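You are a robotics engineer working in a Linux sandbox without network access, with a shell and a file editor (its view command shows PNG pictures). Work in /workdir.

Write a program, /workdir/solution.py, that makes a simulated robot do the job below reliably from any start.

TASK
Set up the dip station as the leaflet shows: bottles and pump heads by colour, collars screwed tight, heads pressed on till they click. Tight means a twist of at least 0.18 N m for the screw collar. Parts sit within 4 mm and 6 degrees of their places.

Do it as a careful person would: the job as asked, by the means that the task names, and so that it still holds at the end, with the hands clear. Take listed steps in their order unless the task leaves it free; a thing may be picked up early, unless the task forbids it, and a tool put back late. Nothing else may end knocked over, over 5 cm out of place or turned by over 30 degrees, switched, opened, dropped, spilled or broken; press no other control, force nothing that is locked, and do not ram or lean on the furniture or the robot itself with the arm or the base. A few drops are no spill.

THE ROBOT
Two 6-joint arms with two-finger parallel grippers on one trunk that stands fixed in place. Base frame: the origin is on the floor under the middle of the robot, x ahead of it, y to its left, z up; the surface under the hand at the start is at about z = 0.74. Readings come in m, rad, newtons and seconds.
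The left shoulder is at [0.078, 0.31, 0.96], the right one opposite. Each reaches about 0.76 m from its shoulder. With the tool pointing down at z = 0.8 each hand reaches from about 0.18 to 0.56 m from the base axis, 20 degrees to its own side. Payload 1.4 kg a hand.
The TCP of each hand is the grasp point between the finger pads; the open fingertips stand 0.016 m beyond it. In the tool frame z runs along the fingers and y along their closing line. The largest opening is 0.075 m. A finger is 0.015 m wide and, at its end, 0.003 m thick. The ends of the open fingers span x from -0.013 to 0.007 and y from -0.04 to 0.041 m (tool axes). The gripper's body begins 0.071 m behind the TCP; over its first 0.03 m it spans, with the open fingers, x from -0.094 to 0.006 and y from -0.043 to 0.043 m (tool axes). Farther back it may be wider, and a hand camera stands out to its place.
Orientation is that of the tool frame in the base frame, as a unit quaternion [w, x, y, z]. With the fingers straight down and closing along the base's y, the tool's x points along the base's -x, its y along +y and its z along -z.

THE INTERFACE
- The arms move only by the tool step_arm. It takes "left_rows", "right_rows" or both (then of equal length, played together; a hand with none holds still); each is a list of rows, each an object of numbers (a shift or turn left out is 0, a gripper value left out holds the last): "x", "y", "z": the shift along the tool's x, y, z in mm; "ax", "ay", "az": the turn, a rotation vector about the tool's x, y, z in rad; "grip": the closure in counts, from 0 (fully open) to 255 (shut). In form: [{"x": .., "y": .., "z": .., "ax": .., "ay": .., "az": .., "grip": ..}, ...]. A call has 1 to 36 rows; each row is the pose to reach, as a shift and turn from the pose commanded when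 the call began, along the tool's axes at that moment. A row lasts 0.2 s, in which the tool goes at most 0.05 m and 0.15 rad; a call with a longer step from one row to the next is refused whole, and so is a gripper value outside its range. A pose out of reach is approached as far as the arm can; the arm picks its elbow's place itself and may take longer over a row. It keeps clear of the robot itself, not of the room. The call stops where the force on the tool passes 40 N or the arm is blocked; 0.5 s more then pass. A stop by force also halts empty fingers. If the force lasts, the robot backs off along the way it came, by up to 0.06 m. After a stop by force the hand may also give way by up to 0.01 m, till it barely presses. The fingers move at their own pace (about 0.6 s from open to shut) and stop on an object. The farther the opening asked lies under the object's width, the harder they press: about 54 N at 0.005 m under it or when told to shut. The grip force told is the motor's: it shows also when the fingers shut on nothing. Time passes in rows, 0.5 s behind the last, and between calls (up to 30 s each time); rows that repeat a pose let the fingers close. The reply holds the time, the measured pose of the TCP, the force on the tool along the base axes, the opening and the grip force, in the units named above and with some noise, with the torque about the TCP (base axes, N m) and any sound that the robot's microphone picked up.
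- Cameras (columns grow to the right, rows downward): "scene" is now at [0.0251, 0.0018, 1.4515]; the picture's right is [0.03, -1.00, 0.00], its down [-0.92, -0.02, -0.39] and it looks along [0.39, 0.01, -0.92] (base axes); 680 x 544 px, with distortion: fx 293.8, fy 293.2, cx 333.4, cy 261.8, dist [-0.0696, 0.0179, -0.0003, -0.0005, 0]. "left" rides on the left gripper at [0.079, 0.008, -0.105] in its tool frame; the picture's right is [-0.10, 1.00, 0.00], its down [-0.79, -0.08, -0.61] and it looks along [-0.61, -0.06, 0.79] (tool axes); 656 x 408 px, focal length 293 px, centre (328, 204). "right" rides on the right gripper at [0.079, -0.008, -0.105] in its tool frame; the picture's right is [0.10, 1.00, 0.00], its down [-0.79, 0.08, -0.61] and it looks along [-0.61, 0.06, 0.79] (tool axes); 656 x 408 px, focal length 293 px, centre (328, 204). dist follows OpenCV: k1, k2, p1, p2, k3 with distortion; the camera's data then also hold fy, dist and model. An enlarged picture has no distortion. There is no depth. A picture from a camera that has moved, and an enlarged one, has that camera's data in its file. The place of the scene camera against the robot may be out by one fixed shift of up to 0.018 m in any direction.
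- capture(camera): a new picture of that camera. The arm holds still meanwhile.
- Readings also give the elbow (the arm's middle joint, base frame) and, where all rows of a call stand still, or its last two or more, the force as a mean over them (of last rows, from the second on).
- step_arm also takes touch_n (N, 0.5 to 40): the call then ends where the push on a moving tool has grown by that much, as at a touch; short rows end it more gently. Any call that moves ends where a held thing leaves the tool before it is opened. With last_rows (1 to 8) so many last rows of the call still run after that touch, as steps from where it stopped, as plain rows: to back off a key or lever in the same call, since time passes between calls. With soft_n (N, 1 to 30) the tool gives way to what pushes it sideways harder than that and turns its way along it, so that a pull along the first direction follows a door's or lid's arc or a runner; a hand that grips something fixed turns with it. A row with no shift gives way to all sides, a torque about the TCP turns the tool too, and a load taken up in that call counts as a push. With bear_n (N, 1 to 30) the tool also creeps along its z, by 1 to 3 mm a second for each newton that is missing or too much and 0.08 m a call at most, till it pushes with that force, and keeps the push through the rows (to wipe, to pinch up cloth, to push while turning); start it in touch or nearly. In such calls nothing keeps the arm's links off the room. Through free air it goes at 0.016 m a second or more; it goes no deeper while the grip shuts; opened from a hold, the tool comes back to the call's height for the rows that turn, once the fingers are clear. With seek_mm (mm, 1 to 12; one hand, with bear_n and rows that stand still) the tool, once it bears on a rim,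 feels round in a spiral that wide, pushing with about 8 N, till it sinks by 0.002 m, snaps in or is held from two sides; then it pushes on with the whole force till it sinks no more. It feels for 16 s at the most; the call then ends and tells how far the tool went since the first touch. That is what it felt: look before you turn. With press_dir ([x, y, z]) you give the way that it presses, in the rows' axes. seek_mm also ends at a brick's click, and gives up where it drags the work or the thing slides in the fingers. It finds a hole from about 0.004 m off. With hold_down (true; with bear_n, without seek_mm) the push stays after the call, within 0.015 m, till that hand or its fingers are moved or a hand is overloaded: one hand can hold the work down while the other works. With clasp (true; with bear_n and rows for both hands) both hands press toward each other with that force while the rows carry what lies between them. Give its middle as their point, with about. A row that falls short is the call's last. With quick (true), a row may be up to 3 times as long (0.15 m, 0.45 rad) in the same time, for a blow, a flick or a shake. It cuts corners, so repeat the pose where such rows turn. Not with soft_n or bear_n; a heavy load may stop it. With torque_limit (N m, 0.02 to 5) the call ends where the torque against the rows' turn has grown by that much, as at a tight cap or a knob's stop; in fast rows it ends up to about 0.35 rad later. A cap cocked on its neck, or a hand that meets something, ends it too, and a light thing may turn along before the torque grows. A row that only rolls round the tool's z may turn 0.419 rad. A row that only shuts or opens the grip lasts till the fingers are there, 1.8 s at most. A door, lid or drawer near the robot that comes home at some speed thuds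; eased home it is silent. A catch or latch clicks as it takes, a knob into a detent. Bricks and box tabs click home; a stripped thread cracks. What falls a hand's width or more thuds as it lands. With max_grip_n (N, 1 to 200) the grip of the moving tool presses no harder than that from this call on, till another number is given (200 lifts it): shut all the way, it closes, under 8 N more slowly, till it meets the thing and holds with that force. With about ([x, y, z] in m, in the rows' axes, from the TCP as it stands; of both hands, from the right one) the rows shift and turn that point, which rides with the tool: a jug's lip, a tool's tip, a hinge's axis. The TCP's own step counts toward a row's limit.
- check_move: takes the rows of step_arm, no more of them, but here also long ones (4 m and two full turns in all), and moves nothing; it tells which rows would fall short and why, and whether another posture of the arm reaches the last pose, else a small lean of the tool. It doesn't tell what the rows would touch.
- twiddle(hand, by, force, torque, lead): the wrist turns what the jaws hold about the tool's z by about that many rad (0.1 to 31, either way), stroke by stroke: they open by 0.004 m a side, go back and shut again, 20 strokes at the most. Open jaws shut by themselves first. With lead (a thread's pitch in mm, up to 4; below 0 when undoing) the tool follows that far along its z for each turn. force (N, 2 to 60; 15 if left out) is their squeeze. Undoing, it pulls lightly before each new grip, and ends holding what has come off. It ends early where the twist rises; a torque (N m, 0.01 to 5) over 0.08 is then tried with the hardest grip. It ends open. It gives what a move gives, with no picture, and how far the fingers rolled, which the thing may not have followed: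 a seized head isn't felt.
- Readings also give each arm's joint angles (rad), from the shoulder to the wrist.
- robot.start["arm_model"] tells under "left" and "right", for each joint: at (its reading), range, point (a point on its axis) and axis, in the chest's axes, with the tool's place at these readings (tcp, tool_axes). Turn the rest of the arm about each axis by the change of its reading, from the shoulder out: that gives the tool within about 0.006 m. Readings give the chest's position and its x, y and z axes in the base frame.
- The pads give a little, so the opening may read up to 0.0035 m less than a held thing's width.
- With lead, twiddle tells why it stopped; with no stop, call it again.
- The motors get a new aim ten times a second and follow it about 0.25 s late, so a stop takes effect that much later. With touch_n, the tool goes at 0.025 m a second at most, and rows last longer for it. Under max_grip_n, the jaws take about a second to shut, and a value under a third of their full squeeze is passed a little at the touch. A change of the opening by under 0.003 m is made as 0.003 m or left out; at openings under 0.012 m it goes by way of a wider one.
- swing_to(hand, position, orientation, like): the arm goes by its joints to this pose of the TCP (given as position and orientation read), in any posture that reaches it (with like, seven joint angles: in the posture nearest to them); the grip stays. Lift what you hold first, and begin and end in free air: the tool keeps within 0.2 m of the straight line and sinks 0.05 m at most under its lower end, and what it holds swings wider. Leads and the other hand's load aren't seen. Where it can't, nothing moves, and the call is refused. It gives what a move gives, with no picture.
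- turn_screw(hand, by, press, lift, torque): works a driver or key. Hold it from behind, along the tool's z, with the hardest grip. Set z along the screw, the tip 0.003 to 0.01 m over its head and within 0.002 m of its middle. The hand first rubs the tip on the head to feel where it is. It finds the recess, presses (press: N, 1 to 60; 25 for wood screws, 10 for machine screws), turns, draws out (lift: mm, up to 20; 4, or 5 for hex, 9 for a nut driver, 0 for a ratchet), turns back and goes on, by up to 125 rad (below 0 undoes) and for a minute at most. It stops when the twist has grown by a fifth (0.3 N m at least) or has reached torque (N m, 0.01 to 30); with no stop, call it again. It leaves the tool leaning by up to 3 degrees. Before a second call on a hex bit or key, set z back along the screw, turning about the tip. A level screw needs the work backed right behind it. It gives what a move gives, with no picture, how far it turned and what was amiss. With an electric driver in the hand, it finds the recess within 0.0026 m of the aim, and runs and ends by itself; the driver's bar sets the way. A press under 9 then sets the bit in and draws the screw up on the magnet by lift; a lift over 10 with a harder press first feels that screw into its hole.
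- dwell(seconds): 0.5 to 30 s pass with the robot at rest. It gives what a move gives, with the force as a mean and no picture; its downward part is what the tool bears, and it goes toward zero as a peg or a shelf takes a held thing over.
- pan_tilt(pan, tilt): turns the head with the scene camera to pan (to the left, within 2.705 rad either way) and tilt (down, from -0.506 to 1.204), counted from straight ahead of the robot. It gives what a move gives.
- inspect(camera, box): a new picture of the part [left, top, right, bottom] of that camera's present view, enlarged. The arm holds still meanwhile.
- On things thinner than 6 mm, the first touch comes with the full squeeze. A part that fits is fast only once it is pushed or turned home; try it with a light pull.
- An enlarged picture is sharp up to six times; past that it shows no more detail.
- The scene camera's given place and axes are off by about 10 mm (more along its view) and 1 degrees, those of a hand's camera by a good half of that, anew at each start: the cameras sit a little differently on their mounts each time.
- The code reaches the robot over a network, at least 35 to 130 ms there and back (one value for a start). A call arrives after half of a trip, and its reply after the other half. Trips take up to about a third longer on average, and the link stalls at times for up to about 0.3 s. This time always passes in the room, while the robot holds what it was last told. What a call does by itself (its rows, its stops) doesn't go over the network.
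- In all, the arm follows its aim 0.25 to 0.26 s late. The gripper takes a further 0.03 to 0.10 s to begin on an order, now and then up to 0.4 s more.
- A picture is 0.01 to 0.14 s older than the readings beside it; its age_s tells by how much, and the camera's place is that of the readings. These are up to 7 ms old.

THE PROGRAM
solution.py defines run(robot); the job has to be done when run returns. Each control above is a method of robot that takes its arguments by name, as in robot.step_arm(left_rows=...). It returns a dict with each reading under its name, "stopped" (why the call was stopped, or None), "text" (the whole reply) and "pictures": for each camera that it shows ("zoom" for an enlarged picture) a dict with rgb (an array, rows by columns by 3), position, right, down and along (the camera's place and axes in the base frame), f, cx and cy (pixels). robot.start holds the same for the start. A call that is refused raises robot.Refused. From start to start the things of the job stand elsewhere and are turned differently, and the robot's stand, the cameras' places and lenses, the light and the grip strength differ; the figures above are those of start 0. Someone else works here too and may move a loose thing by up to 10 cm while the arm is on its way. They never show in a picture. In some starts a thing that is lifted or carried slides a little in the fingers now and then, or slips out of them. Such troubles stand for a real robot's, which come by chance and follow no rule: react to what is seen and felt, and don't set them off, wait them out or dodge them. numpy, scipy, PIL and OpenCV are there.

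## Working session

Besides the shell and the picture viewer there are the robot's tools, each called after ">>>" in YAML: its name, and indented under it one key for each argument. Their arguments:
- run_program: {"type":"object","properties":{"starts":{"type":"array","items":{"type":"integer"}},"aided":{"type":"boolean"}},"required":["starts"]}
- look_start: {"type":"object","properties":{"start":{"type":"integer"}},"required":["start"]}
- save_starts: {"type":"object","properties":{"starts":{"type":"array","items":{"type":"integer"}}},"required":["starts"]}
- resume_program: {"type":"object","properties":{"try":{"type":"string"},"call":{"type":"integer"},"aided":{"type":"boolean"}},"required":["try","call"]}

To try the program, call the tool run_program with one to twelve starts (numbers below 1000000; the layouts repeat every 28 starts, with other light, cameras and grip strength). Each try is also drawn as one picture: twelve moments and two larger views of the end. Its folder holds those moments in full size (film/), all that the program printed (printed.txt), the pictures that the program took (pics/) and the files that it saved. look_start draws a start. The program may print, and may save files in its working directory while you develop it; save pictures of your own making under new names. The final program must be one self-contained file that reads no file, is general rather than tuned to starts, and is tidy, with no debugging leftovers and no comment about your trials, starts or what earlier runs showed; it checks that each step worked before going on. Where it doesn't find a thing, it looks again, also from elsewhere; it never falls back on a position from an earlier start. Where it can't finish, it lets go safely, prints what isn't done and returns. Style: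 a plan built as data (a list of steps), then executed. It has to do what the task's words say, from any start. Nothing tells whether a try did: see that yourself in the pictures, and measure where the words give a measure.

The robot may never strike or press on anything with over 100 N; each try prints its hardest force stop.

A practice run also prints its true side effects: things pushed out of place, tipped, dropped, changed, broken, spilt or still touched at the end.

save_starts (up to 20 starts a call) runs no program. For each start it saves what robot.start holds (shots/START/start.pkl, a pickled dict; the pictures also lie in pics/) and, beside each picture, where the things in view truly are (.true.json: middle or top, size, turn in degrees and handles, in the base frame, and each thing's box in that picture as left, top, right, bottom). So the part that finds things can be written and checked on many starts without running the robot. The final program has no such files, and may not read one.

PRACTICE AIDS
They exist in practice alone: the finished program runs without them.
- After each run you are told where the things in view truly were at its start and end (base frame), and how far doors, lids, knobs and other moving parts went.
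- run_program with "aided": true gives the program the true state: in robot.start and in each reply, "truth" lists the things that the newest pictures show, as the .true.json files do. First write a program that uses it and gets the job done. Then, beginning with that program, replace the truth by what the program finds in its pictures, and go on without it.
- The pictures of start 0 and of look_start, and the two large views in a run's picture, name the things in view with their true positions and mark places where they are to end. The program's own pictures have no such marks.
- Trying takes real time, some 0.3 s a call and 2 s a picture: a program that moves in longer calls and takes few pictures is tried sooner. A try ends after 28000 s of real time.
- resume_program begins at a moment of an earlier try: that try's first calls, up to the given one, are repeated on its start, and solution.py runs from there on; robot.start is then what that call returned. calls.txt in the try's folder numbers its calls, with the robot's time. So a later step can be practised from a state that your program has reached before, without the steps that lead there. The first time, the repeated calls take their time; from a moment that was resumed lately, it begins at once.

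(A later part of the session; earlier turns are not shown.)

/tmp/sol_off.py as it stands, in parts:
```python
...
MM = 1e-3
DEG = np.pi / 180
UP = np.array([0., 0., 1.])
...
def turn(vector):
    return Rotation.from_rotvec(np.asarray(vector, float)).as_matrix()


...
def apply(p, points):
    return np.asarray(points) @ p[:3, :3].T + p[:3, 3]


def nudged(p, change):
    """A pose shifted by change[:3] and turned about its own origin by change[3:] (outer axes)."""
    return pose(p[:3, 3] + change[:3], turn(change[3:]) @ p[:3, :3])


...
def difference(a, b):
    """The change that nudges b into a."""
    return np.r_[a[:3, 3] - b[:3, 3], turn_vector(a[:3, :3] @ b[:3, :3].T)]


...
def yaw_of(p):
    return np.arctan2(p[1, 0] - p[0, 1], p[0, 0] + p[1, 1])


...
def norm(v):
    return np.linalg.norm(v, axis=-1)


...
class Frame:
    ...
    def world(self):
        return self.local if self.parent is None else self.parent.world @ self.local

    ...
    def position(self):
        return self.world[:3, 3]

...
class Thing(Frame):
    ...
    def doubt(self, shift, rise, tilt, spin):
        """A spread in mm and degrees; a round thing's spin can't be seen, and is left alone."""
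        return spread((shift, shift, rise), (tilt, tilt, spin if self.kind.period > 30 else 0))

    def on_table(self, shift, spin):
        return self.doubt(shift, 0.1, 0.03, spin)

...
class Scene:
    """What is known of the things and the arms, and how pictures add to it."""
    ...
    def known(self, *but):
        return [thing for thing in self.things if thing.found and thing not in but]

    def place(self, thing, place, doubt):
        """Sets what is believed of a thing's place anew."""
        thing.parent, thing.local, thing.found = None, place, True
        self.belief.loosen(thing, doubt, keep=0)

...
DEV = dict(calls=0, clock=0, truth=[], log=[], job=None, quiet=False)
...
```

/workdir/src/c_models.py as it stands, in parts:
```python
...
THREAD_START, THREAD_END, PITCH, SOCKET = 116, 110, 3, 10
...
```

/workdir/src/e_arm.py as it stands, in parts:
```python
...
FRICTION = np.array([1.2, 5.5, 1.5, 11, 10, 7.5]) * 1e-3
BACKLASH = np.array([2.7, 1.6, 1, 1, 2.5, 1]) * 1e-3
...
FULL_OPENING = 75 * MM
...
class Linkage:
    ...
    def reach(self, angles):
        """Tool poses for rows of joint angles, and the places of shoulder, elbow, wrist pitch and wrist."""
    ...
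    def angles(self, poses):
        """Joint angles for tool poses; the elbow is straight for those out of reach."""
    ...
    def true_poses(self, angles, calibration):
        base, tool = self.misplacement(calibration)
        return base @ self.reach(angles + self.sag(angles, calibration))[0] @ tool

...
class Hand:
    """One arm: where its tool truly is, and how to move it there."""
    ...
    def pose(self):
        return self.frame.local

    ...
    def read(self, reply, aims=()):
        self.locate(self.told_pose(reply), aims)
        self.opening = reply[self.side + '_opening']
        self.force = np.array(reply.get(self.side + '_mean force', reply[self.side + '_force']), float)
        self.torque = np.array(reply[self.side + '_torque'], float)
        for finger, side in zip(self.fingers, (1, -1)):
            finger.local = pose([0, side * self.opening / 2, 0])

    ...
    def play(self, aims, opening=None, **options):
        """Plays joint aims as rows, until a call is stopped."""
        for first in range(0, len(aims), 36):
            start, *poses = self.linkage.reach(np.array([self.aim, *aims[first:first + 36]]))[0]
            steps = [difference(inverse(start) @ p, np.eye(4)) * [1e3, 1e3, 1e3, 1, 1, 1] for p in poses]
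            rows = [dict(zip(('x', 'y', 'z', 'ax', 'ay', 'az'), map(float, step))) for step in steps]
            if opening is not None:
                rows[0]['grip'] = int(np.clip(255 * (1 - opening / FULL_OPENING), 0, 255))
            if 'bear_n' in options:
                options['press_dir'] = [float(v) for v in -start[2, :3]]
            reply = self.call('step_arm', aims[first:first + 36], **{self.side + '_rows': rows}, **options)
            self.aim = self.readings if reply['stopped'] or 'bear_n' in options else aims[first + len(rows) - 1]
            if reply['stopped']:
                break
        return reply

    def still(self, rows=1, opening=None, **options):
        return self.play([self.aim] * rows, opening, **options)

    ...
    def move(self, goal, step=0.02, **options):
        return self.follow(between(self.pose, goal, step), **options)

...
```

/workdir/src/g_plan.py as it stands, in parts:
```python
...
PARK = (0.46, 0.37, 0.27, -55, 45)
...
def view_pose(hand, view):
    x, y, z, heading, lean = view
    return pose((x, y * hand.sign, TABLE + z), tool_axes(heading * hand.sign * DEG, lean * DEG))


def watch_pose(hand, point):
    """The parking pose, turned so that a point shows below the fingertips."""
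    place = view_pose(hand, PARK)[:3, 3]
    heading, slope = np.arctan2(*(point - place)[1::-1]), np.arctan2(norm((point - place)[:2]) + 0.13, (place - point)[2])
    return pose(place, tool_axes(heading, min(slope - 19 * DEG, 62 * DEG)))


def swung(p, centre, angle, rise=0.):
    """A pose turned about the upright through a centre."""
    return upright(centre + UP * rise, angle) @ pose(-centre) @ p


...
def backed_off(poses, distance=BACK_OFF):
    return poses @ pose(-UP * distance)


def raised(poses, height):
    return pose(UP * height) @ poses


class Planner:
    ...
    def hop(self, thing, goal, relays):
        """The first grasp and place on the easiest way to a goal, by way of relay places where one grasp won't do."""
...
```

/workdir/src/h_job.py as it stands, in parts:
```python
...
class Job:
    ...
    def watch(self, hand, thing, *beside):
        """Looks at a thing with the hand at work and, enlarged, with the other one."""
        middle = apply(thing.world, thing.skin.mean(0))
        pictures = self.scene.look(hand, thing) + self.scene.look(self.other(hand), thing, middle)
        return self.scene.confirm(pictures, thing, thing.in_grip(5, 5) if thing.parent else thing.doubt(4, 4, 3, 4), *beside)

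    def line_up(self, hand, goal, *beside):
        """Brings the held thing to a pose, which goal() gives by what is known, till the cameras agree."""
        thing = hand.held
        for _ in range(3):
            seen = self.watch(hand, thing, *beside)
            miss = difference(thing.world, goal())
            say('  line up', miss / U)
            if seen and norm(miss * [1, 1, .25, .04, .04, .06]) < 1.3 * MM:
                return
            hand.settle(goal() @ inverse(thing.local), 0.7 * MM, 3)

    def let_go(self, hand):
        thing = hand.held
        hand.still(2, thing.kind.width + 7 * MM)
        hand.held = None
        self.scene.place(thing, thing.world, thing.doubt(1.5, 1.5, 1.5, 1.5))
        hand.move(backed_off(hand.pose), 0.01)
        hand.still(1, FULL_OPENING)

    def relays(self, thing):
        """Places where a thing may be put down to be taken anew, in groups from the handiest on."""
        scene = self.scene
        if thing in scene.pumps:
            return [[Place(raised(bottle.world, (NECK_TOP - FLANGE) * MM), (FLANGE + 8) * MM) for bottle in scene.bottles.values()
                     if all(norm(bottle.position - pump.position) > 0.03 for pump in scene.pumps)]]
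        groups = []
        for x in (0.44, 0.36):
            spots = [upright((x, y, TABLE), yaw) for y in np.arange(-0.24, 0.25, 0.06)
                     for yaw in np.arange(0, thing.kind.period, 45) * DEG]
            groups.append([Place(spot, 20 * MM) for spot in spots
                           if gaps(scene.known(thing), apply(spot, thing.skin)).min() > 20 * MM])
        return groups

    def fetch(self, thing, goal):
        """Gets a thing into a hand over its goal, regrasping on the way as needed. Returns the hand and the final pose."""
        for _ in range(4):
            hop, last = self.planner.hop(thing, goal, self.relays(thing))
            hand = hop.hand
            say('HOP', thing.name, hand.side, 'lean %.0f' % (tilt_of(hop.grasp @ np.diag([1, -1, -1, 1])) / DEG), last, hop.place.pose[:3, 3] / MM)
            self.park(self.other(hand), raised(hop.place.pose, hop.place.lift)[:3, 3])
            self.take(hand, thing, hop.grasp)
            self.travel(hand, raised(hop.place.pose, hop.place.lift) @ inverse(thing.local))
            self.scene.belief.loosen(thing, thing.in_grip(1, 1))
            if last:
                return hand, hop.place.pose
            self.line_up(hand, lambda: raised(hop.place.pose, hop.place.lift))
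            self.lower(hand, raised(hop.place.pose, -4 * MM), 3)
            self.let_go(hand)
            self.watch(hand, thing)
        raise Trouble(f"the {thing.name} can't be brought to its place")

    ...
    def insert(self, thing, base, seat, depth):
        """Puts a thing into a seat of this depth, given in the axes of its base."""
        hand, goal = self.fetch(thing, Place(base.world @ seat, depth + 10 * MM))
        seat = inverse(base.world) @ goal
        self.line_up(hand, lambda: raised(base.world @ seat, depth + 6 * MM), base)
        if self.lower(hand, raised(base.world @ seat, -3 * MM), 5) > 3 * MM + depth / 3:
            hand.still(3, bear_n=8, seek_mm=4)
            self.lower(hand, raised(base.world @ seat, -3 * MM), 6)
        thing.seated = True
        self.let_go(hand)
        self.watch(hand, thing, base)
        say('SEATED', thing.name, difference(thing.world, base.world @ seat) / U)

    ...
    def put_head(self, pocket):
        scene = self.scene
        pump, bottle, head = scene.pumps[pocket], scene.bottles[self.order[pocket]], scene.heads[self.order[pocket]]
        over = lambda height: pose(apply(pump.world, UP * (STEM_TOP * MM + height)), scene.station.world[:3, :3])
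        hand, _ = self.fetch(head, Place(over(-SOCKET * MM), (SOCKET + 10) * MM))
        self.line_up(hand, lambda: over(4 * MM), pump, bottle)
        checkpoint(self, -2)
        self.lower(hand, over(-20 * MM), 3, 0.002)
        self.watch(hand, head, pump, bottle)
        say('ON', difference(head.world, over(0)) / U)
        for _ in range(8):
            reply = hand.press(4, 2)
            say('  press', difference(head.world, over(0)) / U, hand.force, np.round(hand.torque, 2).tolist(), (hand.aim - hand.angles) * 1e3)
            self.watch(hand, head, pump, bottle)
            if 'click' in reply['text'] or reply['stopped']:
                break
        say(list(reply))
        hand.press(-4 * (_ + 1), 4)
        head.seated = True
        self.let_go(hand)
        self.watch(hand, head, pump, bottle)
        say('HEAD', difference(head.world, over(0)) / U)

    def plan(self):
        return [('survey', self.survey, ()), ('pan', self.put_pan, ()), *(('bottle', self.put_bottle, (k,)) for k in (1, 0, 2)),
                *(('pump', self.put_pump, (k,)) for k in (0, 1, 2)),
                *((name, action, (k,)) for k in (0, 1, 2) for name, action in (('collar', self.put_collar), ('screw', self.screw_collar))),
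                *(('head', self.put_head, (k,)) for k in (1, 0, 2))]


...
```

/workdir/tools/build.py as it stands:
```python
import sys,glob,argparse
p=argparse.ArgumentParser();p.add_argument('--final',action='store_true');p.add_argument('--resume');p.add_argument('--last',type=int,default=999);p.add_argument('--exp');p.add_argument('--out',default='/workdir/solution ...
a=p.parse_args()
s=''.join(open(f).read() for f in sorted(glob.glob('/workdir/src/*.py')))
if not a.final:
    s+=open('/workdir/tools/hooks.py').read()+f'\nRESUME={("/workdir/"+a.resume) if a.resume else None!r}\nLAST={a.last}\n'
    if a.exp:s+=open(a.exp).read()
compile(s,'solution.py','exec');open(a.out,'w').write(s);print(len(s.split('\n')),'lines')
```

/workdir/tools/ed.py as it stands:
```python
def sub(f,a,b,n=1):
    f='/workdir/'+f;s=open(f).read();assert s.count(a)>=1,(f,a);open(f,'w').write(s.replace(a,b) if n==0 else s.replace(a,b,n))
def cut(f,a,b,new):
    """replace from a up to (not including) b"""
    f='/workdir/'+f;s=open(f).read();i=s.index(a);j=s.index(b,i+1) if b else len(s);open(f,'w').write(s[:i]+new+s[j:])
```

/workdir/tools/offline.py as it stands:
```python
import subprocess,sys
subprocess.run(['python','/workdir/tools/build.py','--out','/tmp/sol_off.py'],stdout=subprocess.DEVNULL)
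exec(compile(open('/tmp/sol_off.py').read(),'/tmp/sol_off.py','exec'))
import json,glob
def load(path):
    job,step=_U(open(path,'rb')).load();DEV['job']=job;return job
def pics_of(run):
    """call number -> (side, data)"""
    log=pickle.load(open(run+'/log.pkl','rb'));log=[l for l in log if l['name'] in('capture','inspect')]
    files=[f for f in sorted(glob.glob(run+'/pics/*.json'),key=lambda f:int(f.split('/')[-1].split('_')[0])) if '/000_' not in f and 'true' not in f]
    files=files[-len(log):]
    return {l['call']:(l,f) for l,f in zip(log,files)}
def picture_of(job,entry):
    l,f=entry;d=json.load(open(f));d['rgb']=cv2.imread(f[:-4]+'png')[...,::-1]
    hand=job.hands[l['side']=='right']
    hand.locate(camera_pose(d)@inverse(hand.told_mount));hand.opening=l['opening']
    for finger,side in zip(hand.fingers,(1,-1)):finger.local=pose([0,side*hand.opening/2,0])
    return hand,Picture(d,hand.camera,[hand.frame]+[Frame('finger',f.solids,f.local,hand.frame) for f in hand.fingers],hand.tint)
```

>>> resume_program:
  try: "015_start3"
  call: 251
  aided: true

```text
start 3: the program ran to its end; ended at 357 s after 0 calls; force stops 0; side effects: none; picture: runs/020_start3/film.png
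truly, at the start (base frame, m): drip pan middle [0.405, 0.263, 0.752], turned -78.0 degrees; red dip bottle middle [0.645, 0.315, 0.801], turned -88.0 degrees; pump middle [0.628, -0.24, 0.826], turned -90.0 degrees; yellow dip bottle middle [0.535, 0.241, 0.801], turned -68.0 degrees; pump middle [0.628, -0.3, 0.826], turned -90.0 degrees; green dip bottle middle [0.499, 0.411, 0.801], turned -95.0 degrees; pump middle [0.628, -0.36, 0.826], turned -90.0 degrees; screw collar middle [0.525, -0.2, 0.749], turned -119.0 degrees; red pump head middle [0.329, -0.181, 0.752], turned 167.0 degrees; screw collar middle [0.495, -0.274, 0.749], turned -79.0 degrees; yellow pump head middle [0.441, -0.348, 0.752], turned -146.0 degrees; screw collar middle [0.539, -0.37, 0.749], turned -53.0 degrees; green pump head middle [0.342, -0.038, 0.752], turned -168.0 degrees
truly, at the end (base frame, m): drip pan middle [0.539, 0.0, 0.758], turned -90.0 degrees; red dip bottle middle [0.609, 0.085, 0.807], turned -90.0 degrees; pump middle [0.609, 0.087, 0.834], turned -59.0 degrees; yellow dip bottle middle [0.609, -0.001, 0.807], turned -90.0 degrees; pump middle [0.61, -0.001, 0.834], turned -60.0 degrees; green dip bottle middle [0.609, -0.085, 0.807], turned -90.0 degrees; pump middle [0.61, -0.084, 0.834], turned -75.0 degrees; screw collar middle [0.525, -0.2, 0.749], turned -119.0 degrees; red pump head middle [0.329, -0.181, 0.752], turned 167.0 degrees; screw collar middle [0.495, -0.274, 0.749], turned -79.0 degrees; yellow pump head middle [0.441, -0.348, 0.752], turned -146.0 degrees; screw collar middle [0.539, -0.37, 0.749], turned -53.0 degrees; green pump head middle [0.342, -0.038, 0.752], turned -168.0 degrees; leaflet middle [0.809, 0.17, 0.873], turned -82.0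 degrees
EXC Trouble('no clear way for the left hand')
```

```bash
cd /workdir; grep -v "look\|found\|confirm" runs/020_start3/log.txt | cut -c1-170 | tail -120
```

```text
[251 0s] STEP 8 collar
[251 0s] HOP collar right lean 30 False [440. -60. 740.]
[251 0s] TROUBLE no clear way for the left hand
[251 0s] Traceback (most recent call last):
  File "solution.py", line 1619, in run
    try: action(*arguments); break
         ~~~~~~^^^^^^^^^^^^
  File "solution.py", line 1431, in put_collar
    hand, goal = self.fetch(collar, Place(raised(bottle.world, THREAD_START * MM), top[2, 3] - bottle.position[2] - (THREAD_START - 10) * MM))
                 ~~~~~~~~~~^^^^^^^^^^^^^^^^^^^^^^^^^^^^^^^^^^^^^^^^^^^^^^^^^^^^^^^^^^^^^^^^^^^^^^^^^^^^^^^^^^^^^^^^^^^^^^^^^^^^^^^^^^^^^^^^^^^
  File "solution.py", line 1387, in fetch
    self.park(self.other(hand), raised(hop.place.pose, hop.place.lift)[:3, 3])
    ~~~~~~~~~^^^^^^^^^^^^^^^^^^^^^^^^^^^^^^^^^^^^^^^^^^^^^^^^^^^^^^^^^^^^^^^^^
  File "solution.py", line 1292, in park
    self.travel(hand, goal, FULL_OPENING)
    ~~~~~~~~~~~^^^^^^^^^^^^^^^^^^^^^^^^^^
  File "solution.py", line 1284, in travel
    reply = hand.follow(self.planner.route(hand, goal, 0.018 if hand.held else 0.03), opening)
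                        ~~~~~~~~~~~~~~~~~~^^^^^^^^^^^^^^^^^^^^^^^^^^^^^^^^^^^^^^^^^^
  File "solution.py", line 1263, in route
    raise Trouble(f'no clear way for the {hand.side} hand')
<run_path>.Trouble: no clear way for the left hand

[251 0s] END
```

```bash
cd /workdir; python - <<'E'
exec(open('tools/ed.py').read())
cut('src/g_plan.py',"def watch_pose(","def swung(","""def watch_pose(hand, point):
    \"\"\"The parking pose, with the fingers raised so far that a point shows below their tips.\"\"\"
    sight = point - view_pose(hand, PARK)[:3, 3]
    return view_pose(hand, (*PARK[:4], min(np.arctan2(norm(sight[:2]) + 0.13, -sight[2]) / DEG - 19, 62)))


""")
E
cat > tools/dry.py <<'E'
"""kinematic dry run: ideal robot, no vision"""
exec(open('/workdir/tools/offline.py').read())
class Fake:
    def __init__(s,job):s.job=job;s.t=0;s.calls=0;s.turn={};s.verbose=False
def _dry_play(self,aims,opening=None,**o):
    F=DEV['fake'];F.t+=.2*len(aims)+.6;F.calls+=1;stopped=None;text=''
    P=self.linkage.reach(np.array([self.aim,*aims]))[0]
    for a,b in zip(P,P[1:]):
        d=difference(b,a);assert norm(d[:3])<.05 and norm(d[3:])<.15,('long row',d)
    if 'torque_limit' in o:
        F.turn[0]=F.turn.get(0,0)+1
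        if F.turn[0]%8==0:stopped='the torque grew'
    self.torque=np.array([0,0,.5 if stopped or self.torque[2]>.4 and opening is None else 0])
    self.aim=aims[-1];self.readings=self.angles=np.clip(self.angles,self.aim-FRICTION-BACKLASH,self.aim+FRICTION+BACKLASH)
    self.frame.local=nudged(self.linkage.true_poses(self.angles[None],self.calibration)[0],self.slack)
    if opening is not None:
        if opening==0:
            t=min(F.job.scene.known(),key=lambda t:norm(apply(t.world,UP*t.kind.height)-self.pose[:3,3]));opening=t.kind.width
        self.opening=opening
        for finger,side in zip(self.fingers,(1,-1)):finger.local=pose([0,side*opening/2,0])
    return dict(stopped=stopped,text='click')
def dry(job):
    DEV['fake']=Fake(job);DEV['job']=job
    Hand.play=_dry_play;Scene.look=lambda s,*a,**k:[None];Scene.confirm=lambda s,*a,**k:True
    Hand.press=lambda s,*a:dict(stopped=None,text='click')
    globals()['checkpoint']=lambda *a:None
    globals()['say']=lambda *a:print(*a) if a[0].startswith(('HOP','ARC','TROUBLE')) else None
    return DEV['fake']
E
cat > /tmp/b.py <<'E'
exec(open('/workdir/tools/dry.py').read())
job=load('/workdir/runs/015_start3/ck_0251.pkl');F=dry(job)
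for name,a,k in job.plan()[8:]:
    t=time.time();a(*k);print(name,k,'%.0f s %d calls; %.1f'%(F.t,F.calls,time.time()-t))
E
python /tmp/b.py
```

```text
HOP collar right lean 30 False [440. -60. 740.]
HOP collar right lean 10 False [440. -60. 740.]
HOP collar right lean 10 False [440. -60. 740.]
HOP collar right lean 10 False [440. -60. 740.]Traceback (most recent call last):
  File "/tmp/b.py", line 4, in <module>
    t=time.time();a(*k);print(name,k,'%.0f s %d calls; %.1f'%(F.t,F.calls,time.time()-t))
                  ~^^^^
  File "/tmp/sol_off.py", line 1430, in put_collar
    hand, goal = self.fetch(collar, Place(raised(bottle.world, THREAD_START * MM), top[2, 3] - bottle.position[2] - (THREAD_START - 10) * MM))
                 ~~~~~~~~~~^^^^^^^^^^^^^^^^^^^^^^^^^^^^^^^^^^^^^^^^^^^^^^^^^^^^^^^^^^^^^^^^^^^^^^^^^^^^^^^^^^^^^^^^^^^^^^^^^^^^^^^^^^^^^^^^^^^
  File "/tmp/sol_off.py", line 1396, in fetch
    raise Trouble(f"the {thing.name} can't be brought to its place")
Trouble: the collar can't be brought to its place
```

```bash
cd /workdir; python - <<'E'
exec(open('tools/ed.py').read())
cut('src/h_job.py',"    def let_go(self, hand):","    def relays(","""    def let_go(self, hand, rest, doubt):
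        \"\"\"Opens and backs off. The thing is taken to come to rest as high and as level as the given pose.\"\"\"
        thing = hand.held
        hand.still(2, thing.kind.width + 7 * MM)
        hand.held = None
        spin = yaw_of(thing.world[:3, :3] @ rest[:3, :3].T)
        self.scene.place(thing, pose(np.r_[thing.position[:2], rest[2, 3]], turn(UP * spin) @ rest[:3, :3]), doubt)
        hand.move(backed_off(hand.pose), 0.01)
        hand.still(1, FULL_OPENING)

""")
sub('src/h_job.py',"""            self.let_go(hand)
            self.watch(hand, thing)""","""            self.let_go(hand, hop.place.pose, thing.on_table(1.5, 1.5))
            self.watch(hand, thing)""")
sub('src/h_job.py',"""        thing.seated = True
        self.let_go(hand)""","""        thing.seated = True
        self.let_go(hand, base.world @ seat, thing.doubt(1.5, 1.5, 1.5, 1.5))""")
sub('src/h_job.py',"""        self.let_go(hand)
        self.scene.place(collar, pose(apply(bottle.world, UP * THREAD_START * MM), goal[:3, :3]), collar.doubt(1, 3, 1, 0))
""","""        self.let_go(hand, goal, collar.doubt(2, 3, 1, 0))
""")
sub('src/h_job.py',"""        head.seated = True
        self.let_go(hand)""","""        head.seated = True
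        self.let_go(hand, over(-SOCKET * MM), head.doubt(2, 4, 1.5, 3))""")
E
python /tmp/b.py
```

```text
HOP collar right lean 30 False [440. -60. 740.]
HOP collar left lean 50 True [613.7  74.4 862.1]
collar (0,) 49 s 25 calls; 2.1
ARC left 50.0 35.0 -65.0
screw (0,) 152 s 60 calls; 0.1
HOP collar right lean 50 True [611.5 -10.8 862.2]
collar (1,) 181 s 75 calls; 0.4
ARC right 70.0 45.0 -29.999999999999996
screw (1,) 273 s 118 calls; 0.2
HOP collar right lean 50 True [609.4 -96.5 862.1]
collar (2,) 298 s 132 calls; 0.4
ARC right 50.0 70.0 -29.999999999999996
screw (2,) 402 s 168 calls; 0.2
HOP yellow head right lean 50 True [612.8 -11.3 900.4]Traceback (most recent call last):
  File "/tmp/b.py", line 4, in <module>
    t=time.time();a(*k);print(name,k,'%.0f s %d calls; %.1f'%(F.t,F.calls,time.time()-t))
                  ~^^^^
  File "/tmp/sol_off.py", line 1495, in put_head
    say(list(reply))
    ~~~^^^^^^^^^^^^^
  File "<string>", line 27, in <lambda>
AttributeError: 'list' object has no attribute 'startswith'
```

```bash
cd /workdir; sed -i "s/say(list(reply))/say('KEYS', list(reply))/" src/h_job.py; python /tmp/b.py | tail -8; python tools/build.py --resume runs/015_start3/ck_0251.pkl --last 15
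```

```text
ARC right 50.0 70.0 -29.999999999999996
screw (2,) 402 s 168 calls; 0.2
HOP yellow head right lean 50 True [612.8 -11.3 900.4]
head (1,) 425 s 179 calls; 0.4
HOP red head left lean 50 True [613.9  76.4 900.5]
head (0,) 454 s 191 calls; 0.5
HOP green head right lean 50 True [610.7 -94.9 900.3]
head (2,) 482 s 203 calls; 0.5
1631 lines
```

>>> resume_program:
  try: "015_start3"
  call: 251
  aided: true

```text
start 3: the program ran to its end; ended at 457 s after 74 calls; force stops 0; side effects: none; picture: runs/021_start3/film.png
truly, at the start (base frame, m): drip pan middle [0.405, 0.263, 0.752], turned -78.0 degrees; red dip bottle middle [0.645, 0.315, 0.801], turned -88.0 degrees; pump middle [0.628, -0.24, 0.826], turned -90.0 degrees; yellow dip bottle middle [0.535, 0.241, 0.801], turned -68.0 degrees; pump middle [0.628, -0.3, 0.826], turned -90.0 degrees; green dip bottle middle [0.499, 0.411, 0.801], turned -95.0 degrees; pump middle [0.628, -0.36, 0.826], turned -90.0 degrees; screw collar middle [0.525, -0.2, 0.749], turned -119.0 degrees; red pump head middle [0.329, -0.181, 0.752], turned 167.0 degrees; screw collar middle [0.495, -0.274, 0.749], turned -79.0 degrees; yellow pump head middle [0.441, -0.348, 0.752], turned -146.0 degrees; screw collar middle [0.539, -0.37, 0.749], turned -53.0 degrees; green pump head middle [0.342, -0.038, 0.752], turned -168.0 degrees
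truly, at the end (base frame, m): drip pan middle [0.539, 0.0, 0.758], turned -90.0 degrees; red dip bottle middle [0.609, 0.084, 0.807], turned -90.0 degrees; pump middle [0.609, 0.084, 0.834], turned -60.0 degrees; yellow dip bottle middle [0.609, -0.001, 0.807], turned -90.0 degrees; pump middle [0.61, -0.001, 0.834], turned -60.0 degrees; green dip bottle middle [0.609, -0.085, 0.807], turned -90.0 degrees; pump middle [0.61, -0.084, 0.834], turned -75.0 degrees; screw collar middle [0.525, -0.2, 0.749], turned -119.0 degrees; red pump head middle [0.329, -0.181, 0.752], turned 167.0 degrees; screw collar middle [0.495, -0.274, 0.749], turned -79.0 degrees; yellow pump head middle [0.441, -0.348, 0.752], turned -146.0 degrees; screw collar middle [0.609, 0.084, 0.87], turned -78.0 degrees; green pump head middle [0.342, -0.038, 0.752], turned -168.0 degrees; leaflet middle [0.809, 0.17, 0.873], turned -82.0 degrees
EXC Trouble('the robot refused a call: row 1 steps farther than a row can; nothing moved')
```

```bash
cd /workdir; grep -v "look\|found\|confirm" runs/021_start3/log.txt | cut -c1-150 | tail -130
```

```text
[251 0s] STEP 8 collar
[251 0s] HOP collar right lean 30 False [440. -60. 740.]
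[257 368s]   gripped 35.8 [ 0.9  0.4 -0.1 -0.1 -0.2  0.3] [-0.9  0.4  0.6]
[263 376s]   line up [ 1.7  1.8 -0.3  0.3 -0.8  0.3]
[268 380s]   line up [-0.3 -2.5 -1.  -0.2  0.3 -0.1]
[273 384s]   line up [ 3.1  1.1  2.   0.2 -0.5 -0.3]
[277 390s]    robot: right stopped in row 10 (right hand): TOUCH 
[277 390s]   lowered [-0.2  0.2  4.7  0.1 -0.   0.1] [0.1 0.  1.5]
[282 394s] HOP collar left lean 50 True [613.7  74.4 862.1]
[293 413s]   gripped 35.4 [ 0.6 -0.3  1.   0.   0.2 -0.1] [ 0.2 -0.3 -0.5]
[299 420s]   line up [1.8 0.3 3.7 0.6 0.3 0.4]
[304 424s]   line up [ 3.5 -0.2  2.3 -0.4 -0.7  0.1]
[308 427s]   line up [-0.7 -0.3 -1.7 -0.   0.  -0.1]
[309 430s]   lowered [-1.   0.1  0.4 -0.  -0.1 -0.1] [0.3 0.1 1.4]
[310 432s]   lowered [ 0.2 -0.1 -1.1  0.2  0.3 -0.1] [0.9 1.3 0.9]
[311 434s]   lowered [-1.  -0.5 -2.8  0.2  0.4  0. ] [-0.4  0.   1.4]
[316 438s] HUNG [  0.3   0.4 116.1   0.3   0.   75.1]
[316 438s] STEP 9 screw
[316 438s] ARC left 50.0 35.0 -65.0
[323 456s]   stroke 99 99 [0.07, 0.16, 0.04] [-3.5  1.5  3.9] [  0.3   0.4 116.1]
[325 457s] TROUBLE the robot refused a call: row 1 steps farther than a row can; nothing moved
[325 457s] Traceback (most recent call last):
  File "solution.py", line 1619, in run
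    try: action(*arguments); break
         ~~~~~~^^^^^^^^^^^^
  File "solution.py", line 1474, in screw_collar
    hand.follow([grasp(heading) for heading in np.linspace(first - stroke, first, int(stroke / 0.12) + 2)[1:]])
    ~~~~~~~~~~~^^^^^^^^^^^^^^^^^^^^^^^^^^^^^^^^^^^^^^^^^^^^^^^^^^^^^^^^^^^^^^^^^^^^^^^^^^^^^^^^^^^^^^^^^^^^^^^^
  File "solution.py", line 837, in follow
    return self.play(aims + aims[-1:] * rest, opening, **options)
           ~~~~~~~~~^^^^^^^^^^^^^^^^^^^^^^^^^^^^^^^^^^^^^^^^^^^^^
  File "solution.py", line 1548, in _play2
    r = _play(self, *a, **k); DEV['log'][-1]['aim'] = self.aim; return r
  File "solution.py", line 849, in play
    reply = self.call('step_arm', aims[first:first + 36], **{self.side + '_rows': rows}, **options)
  File "solution.py", line 1536, in _logged
    r = _call(self, name, aims, **a)
  File "solution.py", line 807, in call
    raise Trouble(f'the robot refused a call: {refusal}') from None
<run_path>.Trouble: the robot refused a call: row 1 steps farther than a row can; nothing moved

[325 457s] END
```

```bash
cd /workdir; sed -n '/^\[263/,/^\[273.*line up/p' runs/021_start3/log.txt | cut -c1-170;  sed -n '/^\[299/,/^\[308.*line up/p' runs/021_start3/log.txt | cut -c1-170; cat > /tmp/a.py <<'E'
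import pickle,numpy as np,sys
np.set_printoptions(precision=1,suppress=True,linewidth=200)
L=pickle.load(open(sys.argv[1]+'/log.pkl','rb'))
last={}
for l in L:
    if l['name']!='step_arm':continue
    p=last.get(l['side']);last[l['side']]=l
    if p is None or not int(sys.argv[2])<=l['call']<=int(sys.argv[3]):continue
    print(l['call'],l['side'][0],'d',(l['angles']-p['angles'])*1e3,'lag',(l['aim']-l['angles'])*1e3,l['args'] or '',l['pose'][:3,3]*1e3)
E
python /tmp/a.py runs/021_start3 261 276;python /tmp/a.py runs/021_start3 297 311
```

```text
[263 376s]   look left zoom 0.86 1060 [0.5 0.6 0.5 0.  0.  0. ]  0.4s
[263 376s]   confirm collar True 0.66 139 w0.62 m0.98  moved [ 0.   0.   0.1  0.2 -0.3  0. ] err [-0.4  0.1  1. ] yaw -6.3 tilt 1
[263 376s]   line up [ 1.7  1.8 -0.3  0.3 -0.8  0.3]
[267 380s]   look right  0.78 704 [ 1.1 -1.  -0.1 -0.   0.  -0.1]  0.5s
[268 380s]   look left zoom 0.85 1038 [ 0.7  0.3  0.4 -0.   0.  -0. ]  0.4s
[268 380s]   confirm collar True 0.64 133 w0.60 m0.99  moved [ 0.1  0.  -0.   0.  -0.   0. ] err [-1.1 -0.1  0.3] yaw -5.7 tilt 0
[268 380s]   line up [-0.3 -2.5 -1.  -0.2  0.3 -0.1]
[272 384s]   look right  0.76 711 [ 1.5 -0.4  0.7  0.1 -0.2 -0.1]  0.4s
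[273 384s]   look left zoom 0.87 1070 [ 0.6  0.3  0.4  0.  -0.   0. ]  0.4s
[273 384s]   confirm collar True 0.65 134 w0.63 m0.99  moved [0. 0. 0. 0. 0. 0.] err [-1.  -0.5  0.3] yaw -5.9 tilt 0
[273 384s]   line up [ 3.1  1.1  2.   0.2 -0.5 -0.3]
[299 420s]   look right zoom 0.78 375 [-0.2 -0.1  0.1 -0.  -0.1 -0.1]  0.2s
[299 420s]   confirm collar True 0.61 112 w0.68 m0.95  moved [ 0.8 -0.2 -0.3  0.1 -0.1 -0. ] err [-0.8  0.3  0.4] yaw -6.6 tilt 0
[299 420s]   line up [1.8 0.3 3.7 0.6 0.3 0.4]
[303 424s]   look left  0.81 593 [ 1.8  0.   0.2  0.1 -0.1  0. ]  0.3s
[304 424s]   look right zoom 0.79 382 [ 0.3 -0.1  0.1  0.  -0.1 -0.1]  0.2s
[304 424s]   confirm collar True 0.63 115 w0.64 m0.95  moved [-0.1  0.1  0.3 -0.1 -0.   0. ] err [-0.2 -0.  -0. ] yaw -6.0 tilt 1
[304 424s]   line up [ 3.5 -0.2  2.3 -0.4 -0.7  0.1]
[307 427s]   look left  0.86 644 [-0.1 -0.5 -0.8 -0.2  0.1 -0.2]  0.2s
[308 427s]   look right zoom 0.78 385 [ 0.2 -0.2 -0.1  0.  -0.1 -0.1]  0.2s
[308 427s]   confirm collar True 0.58 107 w0.69 m0.96  moved [-0.4  0.1  0.1  0.1 -0.1  0.1] err [-0.3 -0.3  1.1] yaw -6.1 tilt 0
[308 427s]   line up [-0.7 -0.3 -1.7 -0.   0.  -0.1]
261 r d [ 690.3  -86.6  211.4 -138.8  -53.2  -81.4] lag [  3.6   4.2   0.4   7.8 -11.6  -7.1]  [436.5 -62.6 778.4]
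264 r d [ 0.   2.6 -5.6 15.4 -0.1 -2.4] lag [ -1.2   0.4  -8.3  19.8 -13.    9.5]  [433.8 -62.9 777.4]
265 r d [  0.    0.  -15.3  18.    0.    1.8] lag [ -5.5   1.4   7.1   1.6 -12.9  10.4]  [435.3 -61.9 780.1]
266 r d [-3.3  0.  11.7 -5.5 -1.6  0.6] lag [ -2.3   2.2   0.6 -17.  -11.1   9.9]  [433.2 -64.6 777.3]
269 r d [ 0.9  0.5 -0.5 -5.2 -1.5  0. ] lag [  6.1  -3.1   0.7 -12.1   0.5  11.4]  [434.  -64.4 777.1]
270 r d [ 2.7 -0.4 -0.6  0.   0.   3.6] lag [  3.4  -7.4  -1.9 -12.1  11.1   7.8]  [433.6 -63.  777.4]
271 r d [ 1.7 -0.9 -5.5 -1.5  6.2  3.6] lag [  0.8  -7.2   1.9 -10.6   8.4   1.6]  [435.9 -61.7 779.5]
274 r d [ 0.  -2.6 10.7 -0.8 -1.1 -0.1] lag [  1.2  -4.7  -5.1   0.9 -11.3 -12.1]  [433.  -64.3 777.5]
275 r d [ 0.   0.  -4.7  3.2 -5.2 -4. ] lag [ 1.5  3.7 -5.3 11.8 -9.6 -8.2]  [433.6 -63.2 778.5]
276 r d [  0.    6.1 -11.6  10.3   0.    0. ] lag [ 1.7  3.5  6.4  0.1  5.8 -7.2]  [434.5 -62.6 778.2]
297 l d [ 358.9  -43.  -612.4  659.3 -118.5  -85.2] lag [  2.4   8.1   2.9 -21.7  -3.6  -9.6]  [605.9  79.2 935.2]
300 l d [  3.7  -9.4  38.3 -30.7   9.1  -0.1] lag [  2.4  -5.5  -0.4 -17.4  14.6  -7.3]  [604.5  79.9 930.3]
301 l d [  1.5   0.    1.2 -17.2   9.9  -1. ] lag [ 0.5  2.  -7.9  0.3  5.  -4.9]  [606.8  78.  932.4]
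302 l d [ 0.   0.5 -2.5  0.  -4.5  0.3] lag [ -3.6   9.1  -5.9  24.5 -15.3   0.1]  [607.6  78.5 933.1]
305 l d [-1.6  3.6 -7.6 11.2 -6.8  0. ] lag [-5.4 -1.   5.7 14.5 -8.2  3.4]  [607.4  79.6 932.1]
306 l d [-2.  -1.2  5.4  0.2  2.   0.5] lag [-3.4 -5.9  0.1 14.4 11.9  6.4]  [605.6  78.8 930.5]
309 l d [  0.   12.1  40.8 -55.1   3.5   1.3] lag [-2.9 11.8 -6.2 -6.3  2.2  5.6] {'touch_n': 3} [605.   78.7 914.7]
310 l d [  0.   35.4  25.4 -53.4   0.    1.3] lag [ -3.3   0.9  11.2 -20.2  -5.7  -0.4] {'touch_n': 3} [606.3  78.4 893.3]
311 l d [ -2.5  20.1  30.7 -48.4  -3.5  -4. ] lag [ -1.9   0.9   6.1 -17.6 -10.8  -6.3] {'touch_n': 3} [605.2  77.9 877.7]
```

```bash
cd /workdir; cat > /tmp/a2.py <<'E'
import pickle,numpy as np,sys
np.set_printoptions(precision=1,suppress=True,linewidth=200)
band=np.array([1.2,5.5,1.5,11,10,7.5])*1e-3+np.array([2.7,1.6,1,1,2.5,1])*1e-3
L=pickle.load(open(sys.argv[1]+'/log.pkl','rb'))
last={};exc={}
for l in L:
    if l['name']!='step_arm':continue
    s=l['side'];p=last.get(s);last[s]=l
    if p is None:exc[s]=np.zeros(6);continue
    lag=p['aim']-p['angles']
    if not np.allclose(l['aim'],p['aim']):exc[s]=exc[s]+lag-np.clip(lag,-band,band)
    if np.abs(l['aim']-l['angles']).max()<.00271:exc[s]=np.zeros(6)
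    if int(sys.argv[2])<=l['call']<=int(sys.argv[3]):
        print(l['call'],s[0],'%.1f'%l['clock'],'d',(l['angles']-p['angles'])*1e3,'lag',(l['aim']+exc[s]-l['angles'])*1e3,l['args'] or '')
E
python /tmp/a2.py runs/021_start3 251 326
```

```text
254 r 363.8 d [ -2.2  71.8 -51.4 -29.3  -1.  -10.8] lag [ -3.8   6.9  -8.2  -7.5  -1.6 -13.5] 
255 r 365.7 d [ -3.3  84.1 -56.8 -25.7   0.   -5.3] lag [ -3.5   6.6  -8.5  -8.9   1.3 -10.3] {'touch_n': 8}
257 r 367.9 d [-0.8  0.   0.  -5.2 -0.1 -0.8] lag [-2.6  6.6 -8.5 -3.7  1.4 -9.6] 
258 r 369.6 d [  0.  -65.9 -18.5  83.2   0.    0.4] lag [ -2.8  -7.4  -9.8  16.3   1.1 -10.3] 
261 r 375.6 d [ 690.3  -86.6  211.4 -138.8  -53.2  -81.4] lag [  3.5   3.9  -6.9  12.1 -11.6 -13. ] 
264 r 377.9 d [ 0.   2.6 -5.6 15.4 -0.1 -2.4] lag [ -1.3   0.1 -15.6  24.1 -13.    3.7] 
265 r 378.8 d [  0.    0.  -15.3  18.    0.    1.8] lag [ -5.6   1.1  -6.   13.7 -13.4   5.6] 
266 r 379.6 d [-3.3  0.  11.7 -5.5 -1.6  0.6] lag [ -4.    1.9  -7.9  -4.9 -12.    7. ] 
269 r 382.0 d [ 0.9  0.5 -0.5 -5.2 -1.5  0. ] lag [ 4.4 -3.4 -7.8 -5.  -0.3  9.9] 
270 r 382.9 d [ 2.7 -0.4 -0.6  0.   0.   3.6] lag [  4.   -7.7 -10.4  -5.   10.3   9.2] 
271 r 383.8 d [ 1.7 -0.9 -5.5 -1.5  6.2  3.6] lag [ 1.3 -7.8 -6.7 -3.6  7.5  3. ] 
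274 r 386.0 d [ 0.  -2.6 10.7 -0.8 -1.1 -0.1] lag [  1.7  -5.3 -13.6   7.8 -12.1 -10.8] 
275 r 386.8 d [ 0.   0.  -4.7  3.2 -5.2 -4. ] lag [  2.    3.  -16.4  18.7 -10.4 -10.5] 
276 r 387.7 d [  0.    6.1 -11.6  10.3   0.    0. ] lag [ 2.2  2.9 -7.5  7.1  5.  -9.5] 
277 r 390.4 d [  0.   43.9  22.6 -72.2   1.8   0. ] lag [ 1.9  1.6  1.  -1.   2.5  0.1] {'touch_n': 3}
278 r 391.7 d [ 0.   0.3  0.  -0.2  0.   0. ] lag [ 1.9  1.3  1.  -0.8  2.5  0.1] 
279 r 393.5 d [   0.  -158.2   86.6   75.2    1.6    0. ] lag [  1.8 -10.4   5.8   8.7   0.8  -0.1] 
280 r 394.5 d [ 0.  -3.4  7.3  1.7  0.  -0.3] lag [ 1.8 -7.1 -1.5  7.   0.8  0.2] 
283 r 399.7 d [-1005.2  -164.8  -480.5   893.5 -1056.9 -1266.2] lag [ -2.5   2.8   0.5  13.7 -21.6 -16.4] 
287 l 406.3 d [ -3.2  84.7 -82.3   3.   -9.8 -11.4] lag [ -6.1   5.2 -15.4  21.8 -15.2 -12.3] 
288 l 408.1 d [   0.    89.6 -102.6    5.2    0.     0.3] lag [ -6.1   5.  -12.8  30.2  -0.2   2.8] {'touch_n': 8}
290 l 409.8 d [-6.7  0.2 -2.7 11.2  1.3  3.7] lag [-3.1 -5.8 -6.4 30.   4.3  1.3] 
291 l 410.7 d [ 0.6 -1.1  6.   0.   0.7  0. ] lag [ 4.1 -7.7 -8.3 28.6  7.1 -4. ] 
292 l 411.6 d [ 5.1 -2.4  0.   1.9  4.1  0. ] lag [  2.3  -5.9 -11.7  25.1   3.5  -9.2] 
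293 l 412.8 d [ 0.   0.  -7.3  7.3  0.6  0.4] lag [ 2.3 -5.9 -4.5 17.8  2.9 -9.7] 
294 l 414.5 d [  2.2 -87.   -0.2  97.9   0.4   0.4] lag [ 2.8 -9.7 -6.  21.7  7.1 -7.1] 
297 l 420.2 d [ 358.9  -43.  -612.4  659.3 -118.5  -85.2] lag [  2.6   5.5  -4.1  -3.5  -8.9 -15.3] 
300 l 422.1 d [  3.7  -9.4  38.3 -30.7   9.1  -0.1] lag [  2.7  -7.1  -6.9  -8.9   9.3 -14.1] 
301 l 422.9 d [  1.5   0.    1.2 -17.2   9.9  -1. ] lag [  0.7   0.4 -14.5   3.4   1.8 -11.7] 
302 l 424.0 d [ 0.   0.5 -2.5  0.  -4.5  0.3] lag [ -3.3   7.5 -17.9  27.6 -18.6  -6.7] 
305 l 426.0 d [-1.6  3.6 -7.6 11.2 -6.8  0. ] lag [ -5.1  -0.6  -9.7  30.1 -14.2  -3.4] 
306 l 426.9 d [-2.  -1.2  5.4  0.2  2.   0.5] lag [ -4.6  -5.5 -12.1  32.5   5.8  -0.4] 
309 l 430.1 d [  0.   12.1  40.8 -55.1   3.5   1.3] lag [ -4.1  12.2 -18.4  14.2  -3.8  -1.2] {'touch_n': 3}
310 l 432.4 d [  0.   35.4  25.4 -53.4   0.    1.3] lag [ -4.5   6.1  -4.7   0.3 -11.8  -7.2] {'touch_n': 3}
311 l 434.4 d [ -2.5  20.1  30.7 -48.4  -3.5  -4. ] lag [ -3.1   6.   -1.1  -5.3 -16.8 -13.1] {'touch_n': 3}
312 l 435.6 d [ 0.   1.1  1.9 -4.6 -3.  -1.7] lag [ -3.1   4.9  -3.   -0.7 -13.9 -11.4] 
313 l 437.4 d [  -9.5 -162.9  159.9    3.9  -10.7   -5.3] lag [ -5.7  -3.7 -13.7  36.2 -15.4 -16.8] 
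314 l 438.5 d [ 0.   0.   0.   0.2 -0.5 -2.1] lag [ -5.7  -3.7 -13.7  36.  -14.9 -14.7] 
317 l 442.9 d [-196.2  506.8 -982.6  976.8 -681.6 -980.5] lag [ -6.2  15.5 -33.6  51.6 -23.7 -24.2] 
320 l 447.0 d [  58.3   54.8    6.4 -108.1   16.5   68.9] lag [  1.8  12.2 -23.2  19.2   4.  -10.5] {'touch_n': 8}
322 l 448.9 d [  0.6  13.2 -24.9   5.6   1.2   0.2] lag [  1.3  -1.    1.7  13.7   2.8 -10.6] 
323 l 455.5 d [ 307.4 -273.9  573.  -562.8 1402.  1642.8] lag [  0.2  19.7 -26.5  66.8   1.1   6.9] {'torque_limit': 0.3}
324 l 456.6 d [  0.    7.7 -10.6  30.4   4.1  15.6] lag [  0.2  12.  -15.9  36.4  -3.   -8.8] 
```

```bash
cd /workdir; python - <<'E'
exec(open('tools/ed.py').read())
sub('src/e_arm.py',"""        \"\"\"Plays joint aims as rows, until a call is stopped.\"\"\"
""","""        \"\"\"Plays joint aims as rows, split where they are too long, until a call is stopped.\"\"\"
        ends = [self.aim, *aims]
        poses = self.linkage.reach(np.array(ends))[0]
        counts = [int(norm(difference(a, b).reshape(2, 3) / [[0.045], [0.135]]).max()) + 1 for a, b in zip(poses, poses[1:])]
        aims = [aim for a, b, count in zip(ends, aims, counts) for aim in np.linspace(a, b, count + 1)[1:]]
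""")
sub('src/h_job.py',"            self.line_up(hand, lambda: raised(hop.place.pose, hop.place.lift))\n","            self.watch(hand, thing)\n")
sub('src/h_job.py',"0.7 * MM, 3)","0.8 * MM, 6)")
sub('tools/dry.py',"""    for a,b in zip(P,P[1:]):
        d=difference(b,a);assert norm(d[:3])<.05 and norm(d[3:])<.15,('long row',d)
""","")
E
ls runs/021_start3/ck*; python tools/build.py --resume runs/021_start3/ck_0316.pkl --last 15
```

```text
runs/021_start3/ck_0251.pkl
runs/021_start3/ck_0316.pkl
runs/021_start3/ck_0325.pkl
1635 lines
```

>>> resume_program:
  try: "021_start3"
  call: 316
  aided: true

```text
start 3: the program ran to its end; ended at 789 s after 190 calls; force stops 0; side effects: none; picture: runs/022_start3/film.png
truly, at the start (base frame, m): drip pan middle [0.405, 0.263, 0.752], turned -78.0 degrees; red dip bottle middle [0.645, 0.315, 0.801], turned -88.0 degrees; pump middle [0.628, -0.24, 0.826], turned -90.0 degrees; yellow dip bottle middle [0.535, 0.241, 0.801], turned -68.0 degrees; pump middle [0.628, -0.3, 0.826], turned -90.0 degrees; green dip bottle middle [0.499, 0.411, 0.801], turned -95.0 degrees; pump middle [0.628, -0.36, 0.826], turned -90.0 degrees; screw collar middle [0.525, -0.2, 0.749], turned -119.0 degrees; red pump head middle [0.329, -0.181, 0.752], turned 167.0 degrees; screw collar middle [0.495, -0.274, 0.749], turned -79.0 degrees; yellow pump head middle [0.441, -0.348, 0.752], turned -146.0 degrees; screw collar middle [0.539, -0.37, 0.749], turned -53.0 degrees; green pump head middle [0.342, -0.038, 0.752], turned -168.0 degrees
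truly, at the end (base frame, m): drip pan middle [0.539, 0.0, 0.758], turned -90.0 degrees; red dip bottle middle [0.608, 0.085, 0.807], turned -90.0 degrees; pump middle [0.607, 0.085, 0.834], turned -55.0 degrees; yellow dip bottle middle [0.608, 0.0, 0.807], turned -91.0 degrees; pump middle [0.608, 0.0, 0.834], turned -57.0 degrees; green dip bottle middle [0.609, -0.085, 0.807], turned -90.0 degrees; pump middle [0.61, -0.084, 0.834], turned -75.0 degrees; screw collar middle [0.525, -0.2, 0.749], turned -119.0 degrees; red pump head middle [0.329, -0.181, 0.752], turned 167.0 degrees; screw collar middle [0.608, 0.0, 0.865], turned -60.0 degrees; yellow pump head middle [0.441, -0.348, 0.752], turned -146.0 degrees; screw collar middle [0.608, 0.085, 0.865], turned 26.0 degrees; green pump head middle [0.342, -0.038, 0.752], turned -168.0 degrees
EXC Trouble('the fingers met something at the collar')
```

```bash
cd /workdir; grep -v "look\|found\|confirm" runs/022_start3/log.txt | cut -c1-150 | tail -130
```

```text
[316 0s] STEP 9 screw
[316 0s] ARC left 50.0 35.0 -65.0
[325 457s]   stroke 100 100 [-0.01, -0.01, 0.05] [-3.8 -1.2 -0.4] [  0.3   0.4 116. ]
[333 473s]   stroke 99 199 [-0.05, -0.1, 0.05] [-1.8 -0.7 -1.3] [  0.1   0.5 115.3]
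[339 488s]   stroke 99 298 [-0.08, -0.14, 0.08] [-2.2 -0.3 -2.2] [  0.2   0.4 114.4]
[346 504s]   stroke 99 397 [0.06, 0.04, 0.06] [-4.1  1.3 -1. ] [  0.2   0.4 113.6]
[354 520s]   stroke 99 496 [-0.04, 0.01, 0.07] [-3.3  0.3 -0.3] [  0.4   0.1 112.8]
[362 536s]   stroke 99 595 [0.01, -0.03, 0.06] [-4.   0.1  0.1] [  0.2   0.4 111.9]
[369 552s]   stroke 99 694 [0.02, -0.03, 0.04] [-3.1  0.9 -0.6] [  0.3   0.2 111.1]
[375 564s]    robot: left stopped in row 14 (left hand): the torque grew by the amount asked; the commanded pose is now the measured one 
[375 564s]   stroke 41 735 [-0.05, -0.07, -0.03] [-2.8  1.1 -1.2] [  0.3   0.2 110.2]
[376 566s]     twist 41.43519509711607 [0.06, -0.02, 0.08]
[377 567s]     twist 42.35558160279626 [0.24, 0.11, 0.4]
[378 568s]     twist 43.55055984792086 [0.33, 0.17, 0.5]
[382 571s] TIGHT [  0.1   0.1 110.1   0.1  -0.1   1.5]
[382 571s] STEP 10 collar
[382 571s] HOP collar right lean 50 True [611.8 -11.2 862.2]
[392 588s]   gripped 36.5 [-0.3 -1.1 -0.8 -0.2  0.2 -0.1] [ 0.4 -0.  -0.1]
[398 597s]   line up [-1.5  0.5  3.9 -0.2  0.4  0.1]
[404 601s]   line up [ 0.9 -0.4 -1.3 -0.   0.   0.3]
[405 605s]   lowered [-0.3 -0.6  0.8 -0.2  0.  -0.2] [ 0.2 -0.2  0.2]
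[406 607s]   lowered [-1.   0.9 -1.3  0.1  0.2  0.1] [-2.2 -0.6  1.6]
[407 609s]    robot: right stopped in row 6 (right hand): TOUCH 
[407 609s]   lowered [ 0.7  1.7  5.1  0.3 -0.3  0.1] [-2.4 -0.6  2.9]
[412 613s] HUNG [  0.5   0.  116.1   0.   -0.2  30.1]
[412 613s] STEP 11 screw
[412 613s] ARC left 50.0 14.999999999999998 -55.0
[422 635s]   stroke 69 69 [0.02, -0.02, 0.06] [-1.5  0.2  2.1] [  0.6  -0.1 116. ]
[428 647s]   stroke 68 137 [0.02, 0.03, 0.08] [-3.2  1.3  0.6] [  0.2   0.1 115.5]
[435 660s]   stroke 68 205 [-0.01, 0.03, 0.07] [-3.8  1.4  0.2] [  0.1   0.  114.9]
[443 674s]   stroke 68 273 [-0.06, 0.05, 0.08] [-3.2  1.9  1. ] [  0.1   0.  114.4]
[450 686s]   stroke 68 341 [-0.02, 0.0, 0.06] [-3.2  2.3 -1.6] [  0.1  -0.  113.8]
[458 700s]   stroke 68 409 [-0.03, 0.03, 0.05] [-2.6  1.6  0.2] [  0.1   0.1 113.2]
[464 712s]   stroke 69 478 [0.02, -0.06, 0.06] [-3.1  0.6  1. ] [  0.2  -0.1 112.6]
[470 724s]   stroke 68 546 [-0.03, 0.05, 0.07] [-2.6  1.4 -0.4] [  0.1  -0.1 112.1]
[475 736s]   stroke 69 615 [0.05, -0.02, 0.06] [-4.   1.3  1.4] [  0.1   0.  111.6]
[480 747s]   stroke 68 683 [0.04, 0.09, 0.07] [-3.3  1.6  1.3] [  0.1  -0.1 110.9]
[486 758s]    robot: left stopped in row 19 (left hand): the torque grew by the amount asked; the commanded pose is now the measured one 
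[486 758s]   stroke 59 742 [0.23, 0.02, 0.01] [ 0.3 -1.4  3.4] [  0.1  -0.1 110.4]
[487 760s]     twist 59.40916515872917 [0.16, 0.04, 0.13]
[488 761s]     twist 60.46200080818805 [0.14, -0.05, 0.24]
[489 762s]     twist 62.166833946227214 [0.09, -0.11, 0.31]
[490 764s]     twist 63.73264546122327 [0.13, -0.22, 0.41]
[491 765s]     twist 65.05145570397127 [0.12, -0.19, 0.37]
[492 767s]     twist 67.29181495795116 [0.13, -0.03, 0.31]
[493 768s]     twist 69.95035644138092 [0.06, -0.08, 0.26]
[494 770s]     twist 72.20113213981193 [0.2, -0.13, 0.35]
[498 773s] TIGHT [  0.4  -0.3 110.   -0.   -0.    1.3]
[498 773s] STEP 12 collar
[498 773s] HOP collar right lean 50 True [610.  -96.4 862.1]
[506 789s]    robot: right stopped in row 6 (right hand): TOUCH 
[506 789s] TROUBLE the fingers met something at the collar
[506 789s] Traceback (most recent call last):
  File "solution.py", line 1623, in run
    try: action(*arguments); break
         ~~~~~~^^^^^^^^^^^^
  File "solution.py", line 1436, in put_collar
    hand, goal = self.fetch(collar, Place(raised(bottle.world, THREAD_START * MM), top[2, 3] - bottle.position[2] - (THREAD_START - 10) * MM))
                 ~~~~~~~~~~^^^^^^^^^^^^^^^^^^^^^^^^^^^^^^^^^^^^^^^^^^^^^^^^^^^^^^^^^^^^^^^^^^^^^^^^^^^^^^^^^^^^^^^^^^^^^^^^^^^^^^^^^^^^^^^^^^^
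  File "solution.py", line 1393, in fetch
    self.take(hand, thing, hop.grasp)
    ~~~~~~~~~^^^^^^^^^^^^^^^^^^^^^^^^
  File "solution.py", line 1331, in take
    raise Trouble(f'the fingers met something at the {thing.name}')
<run_path>.Trouble: the fingers met something at the collar

[506 789s] END
```

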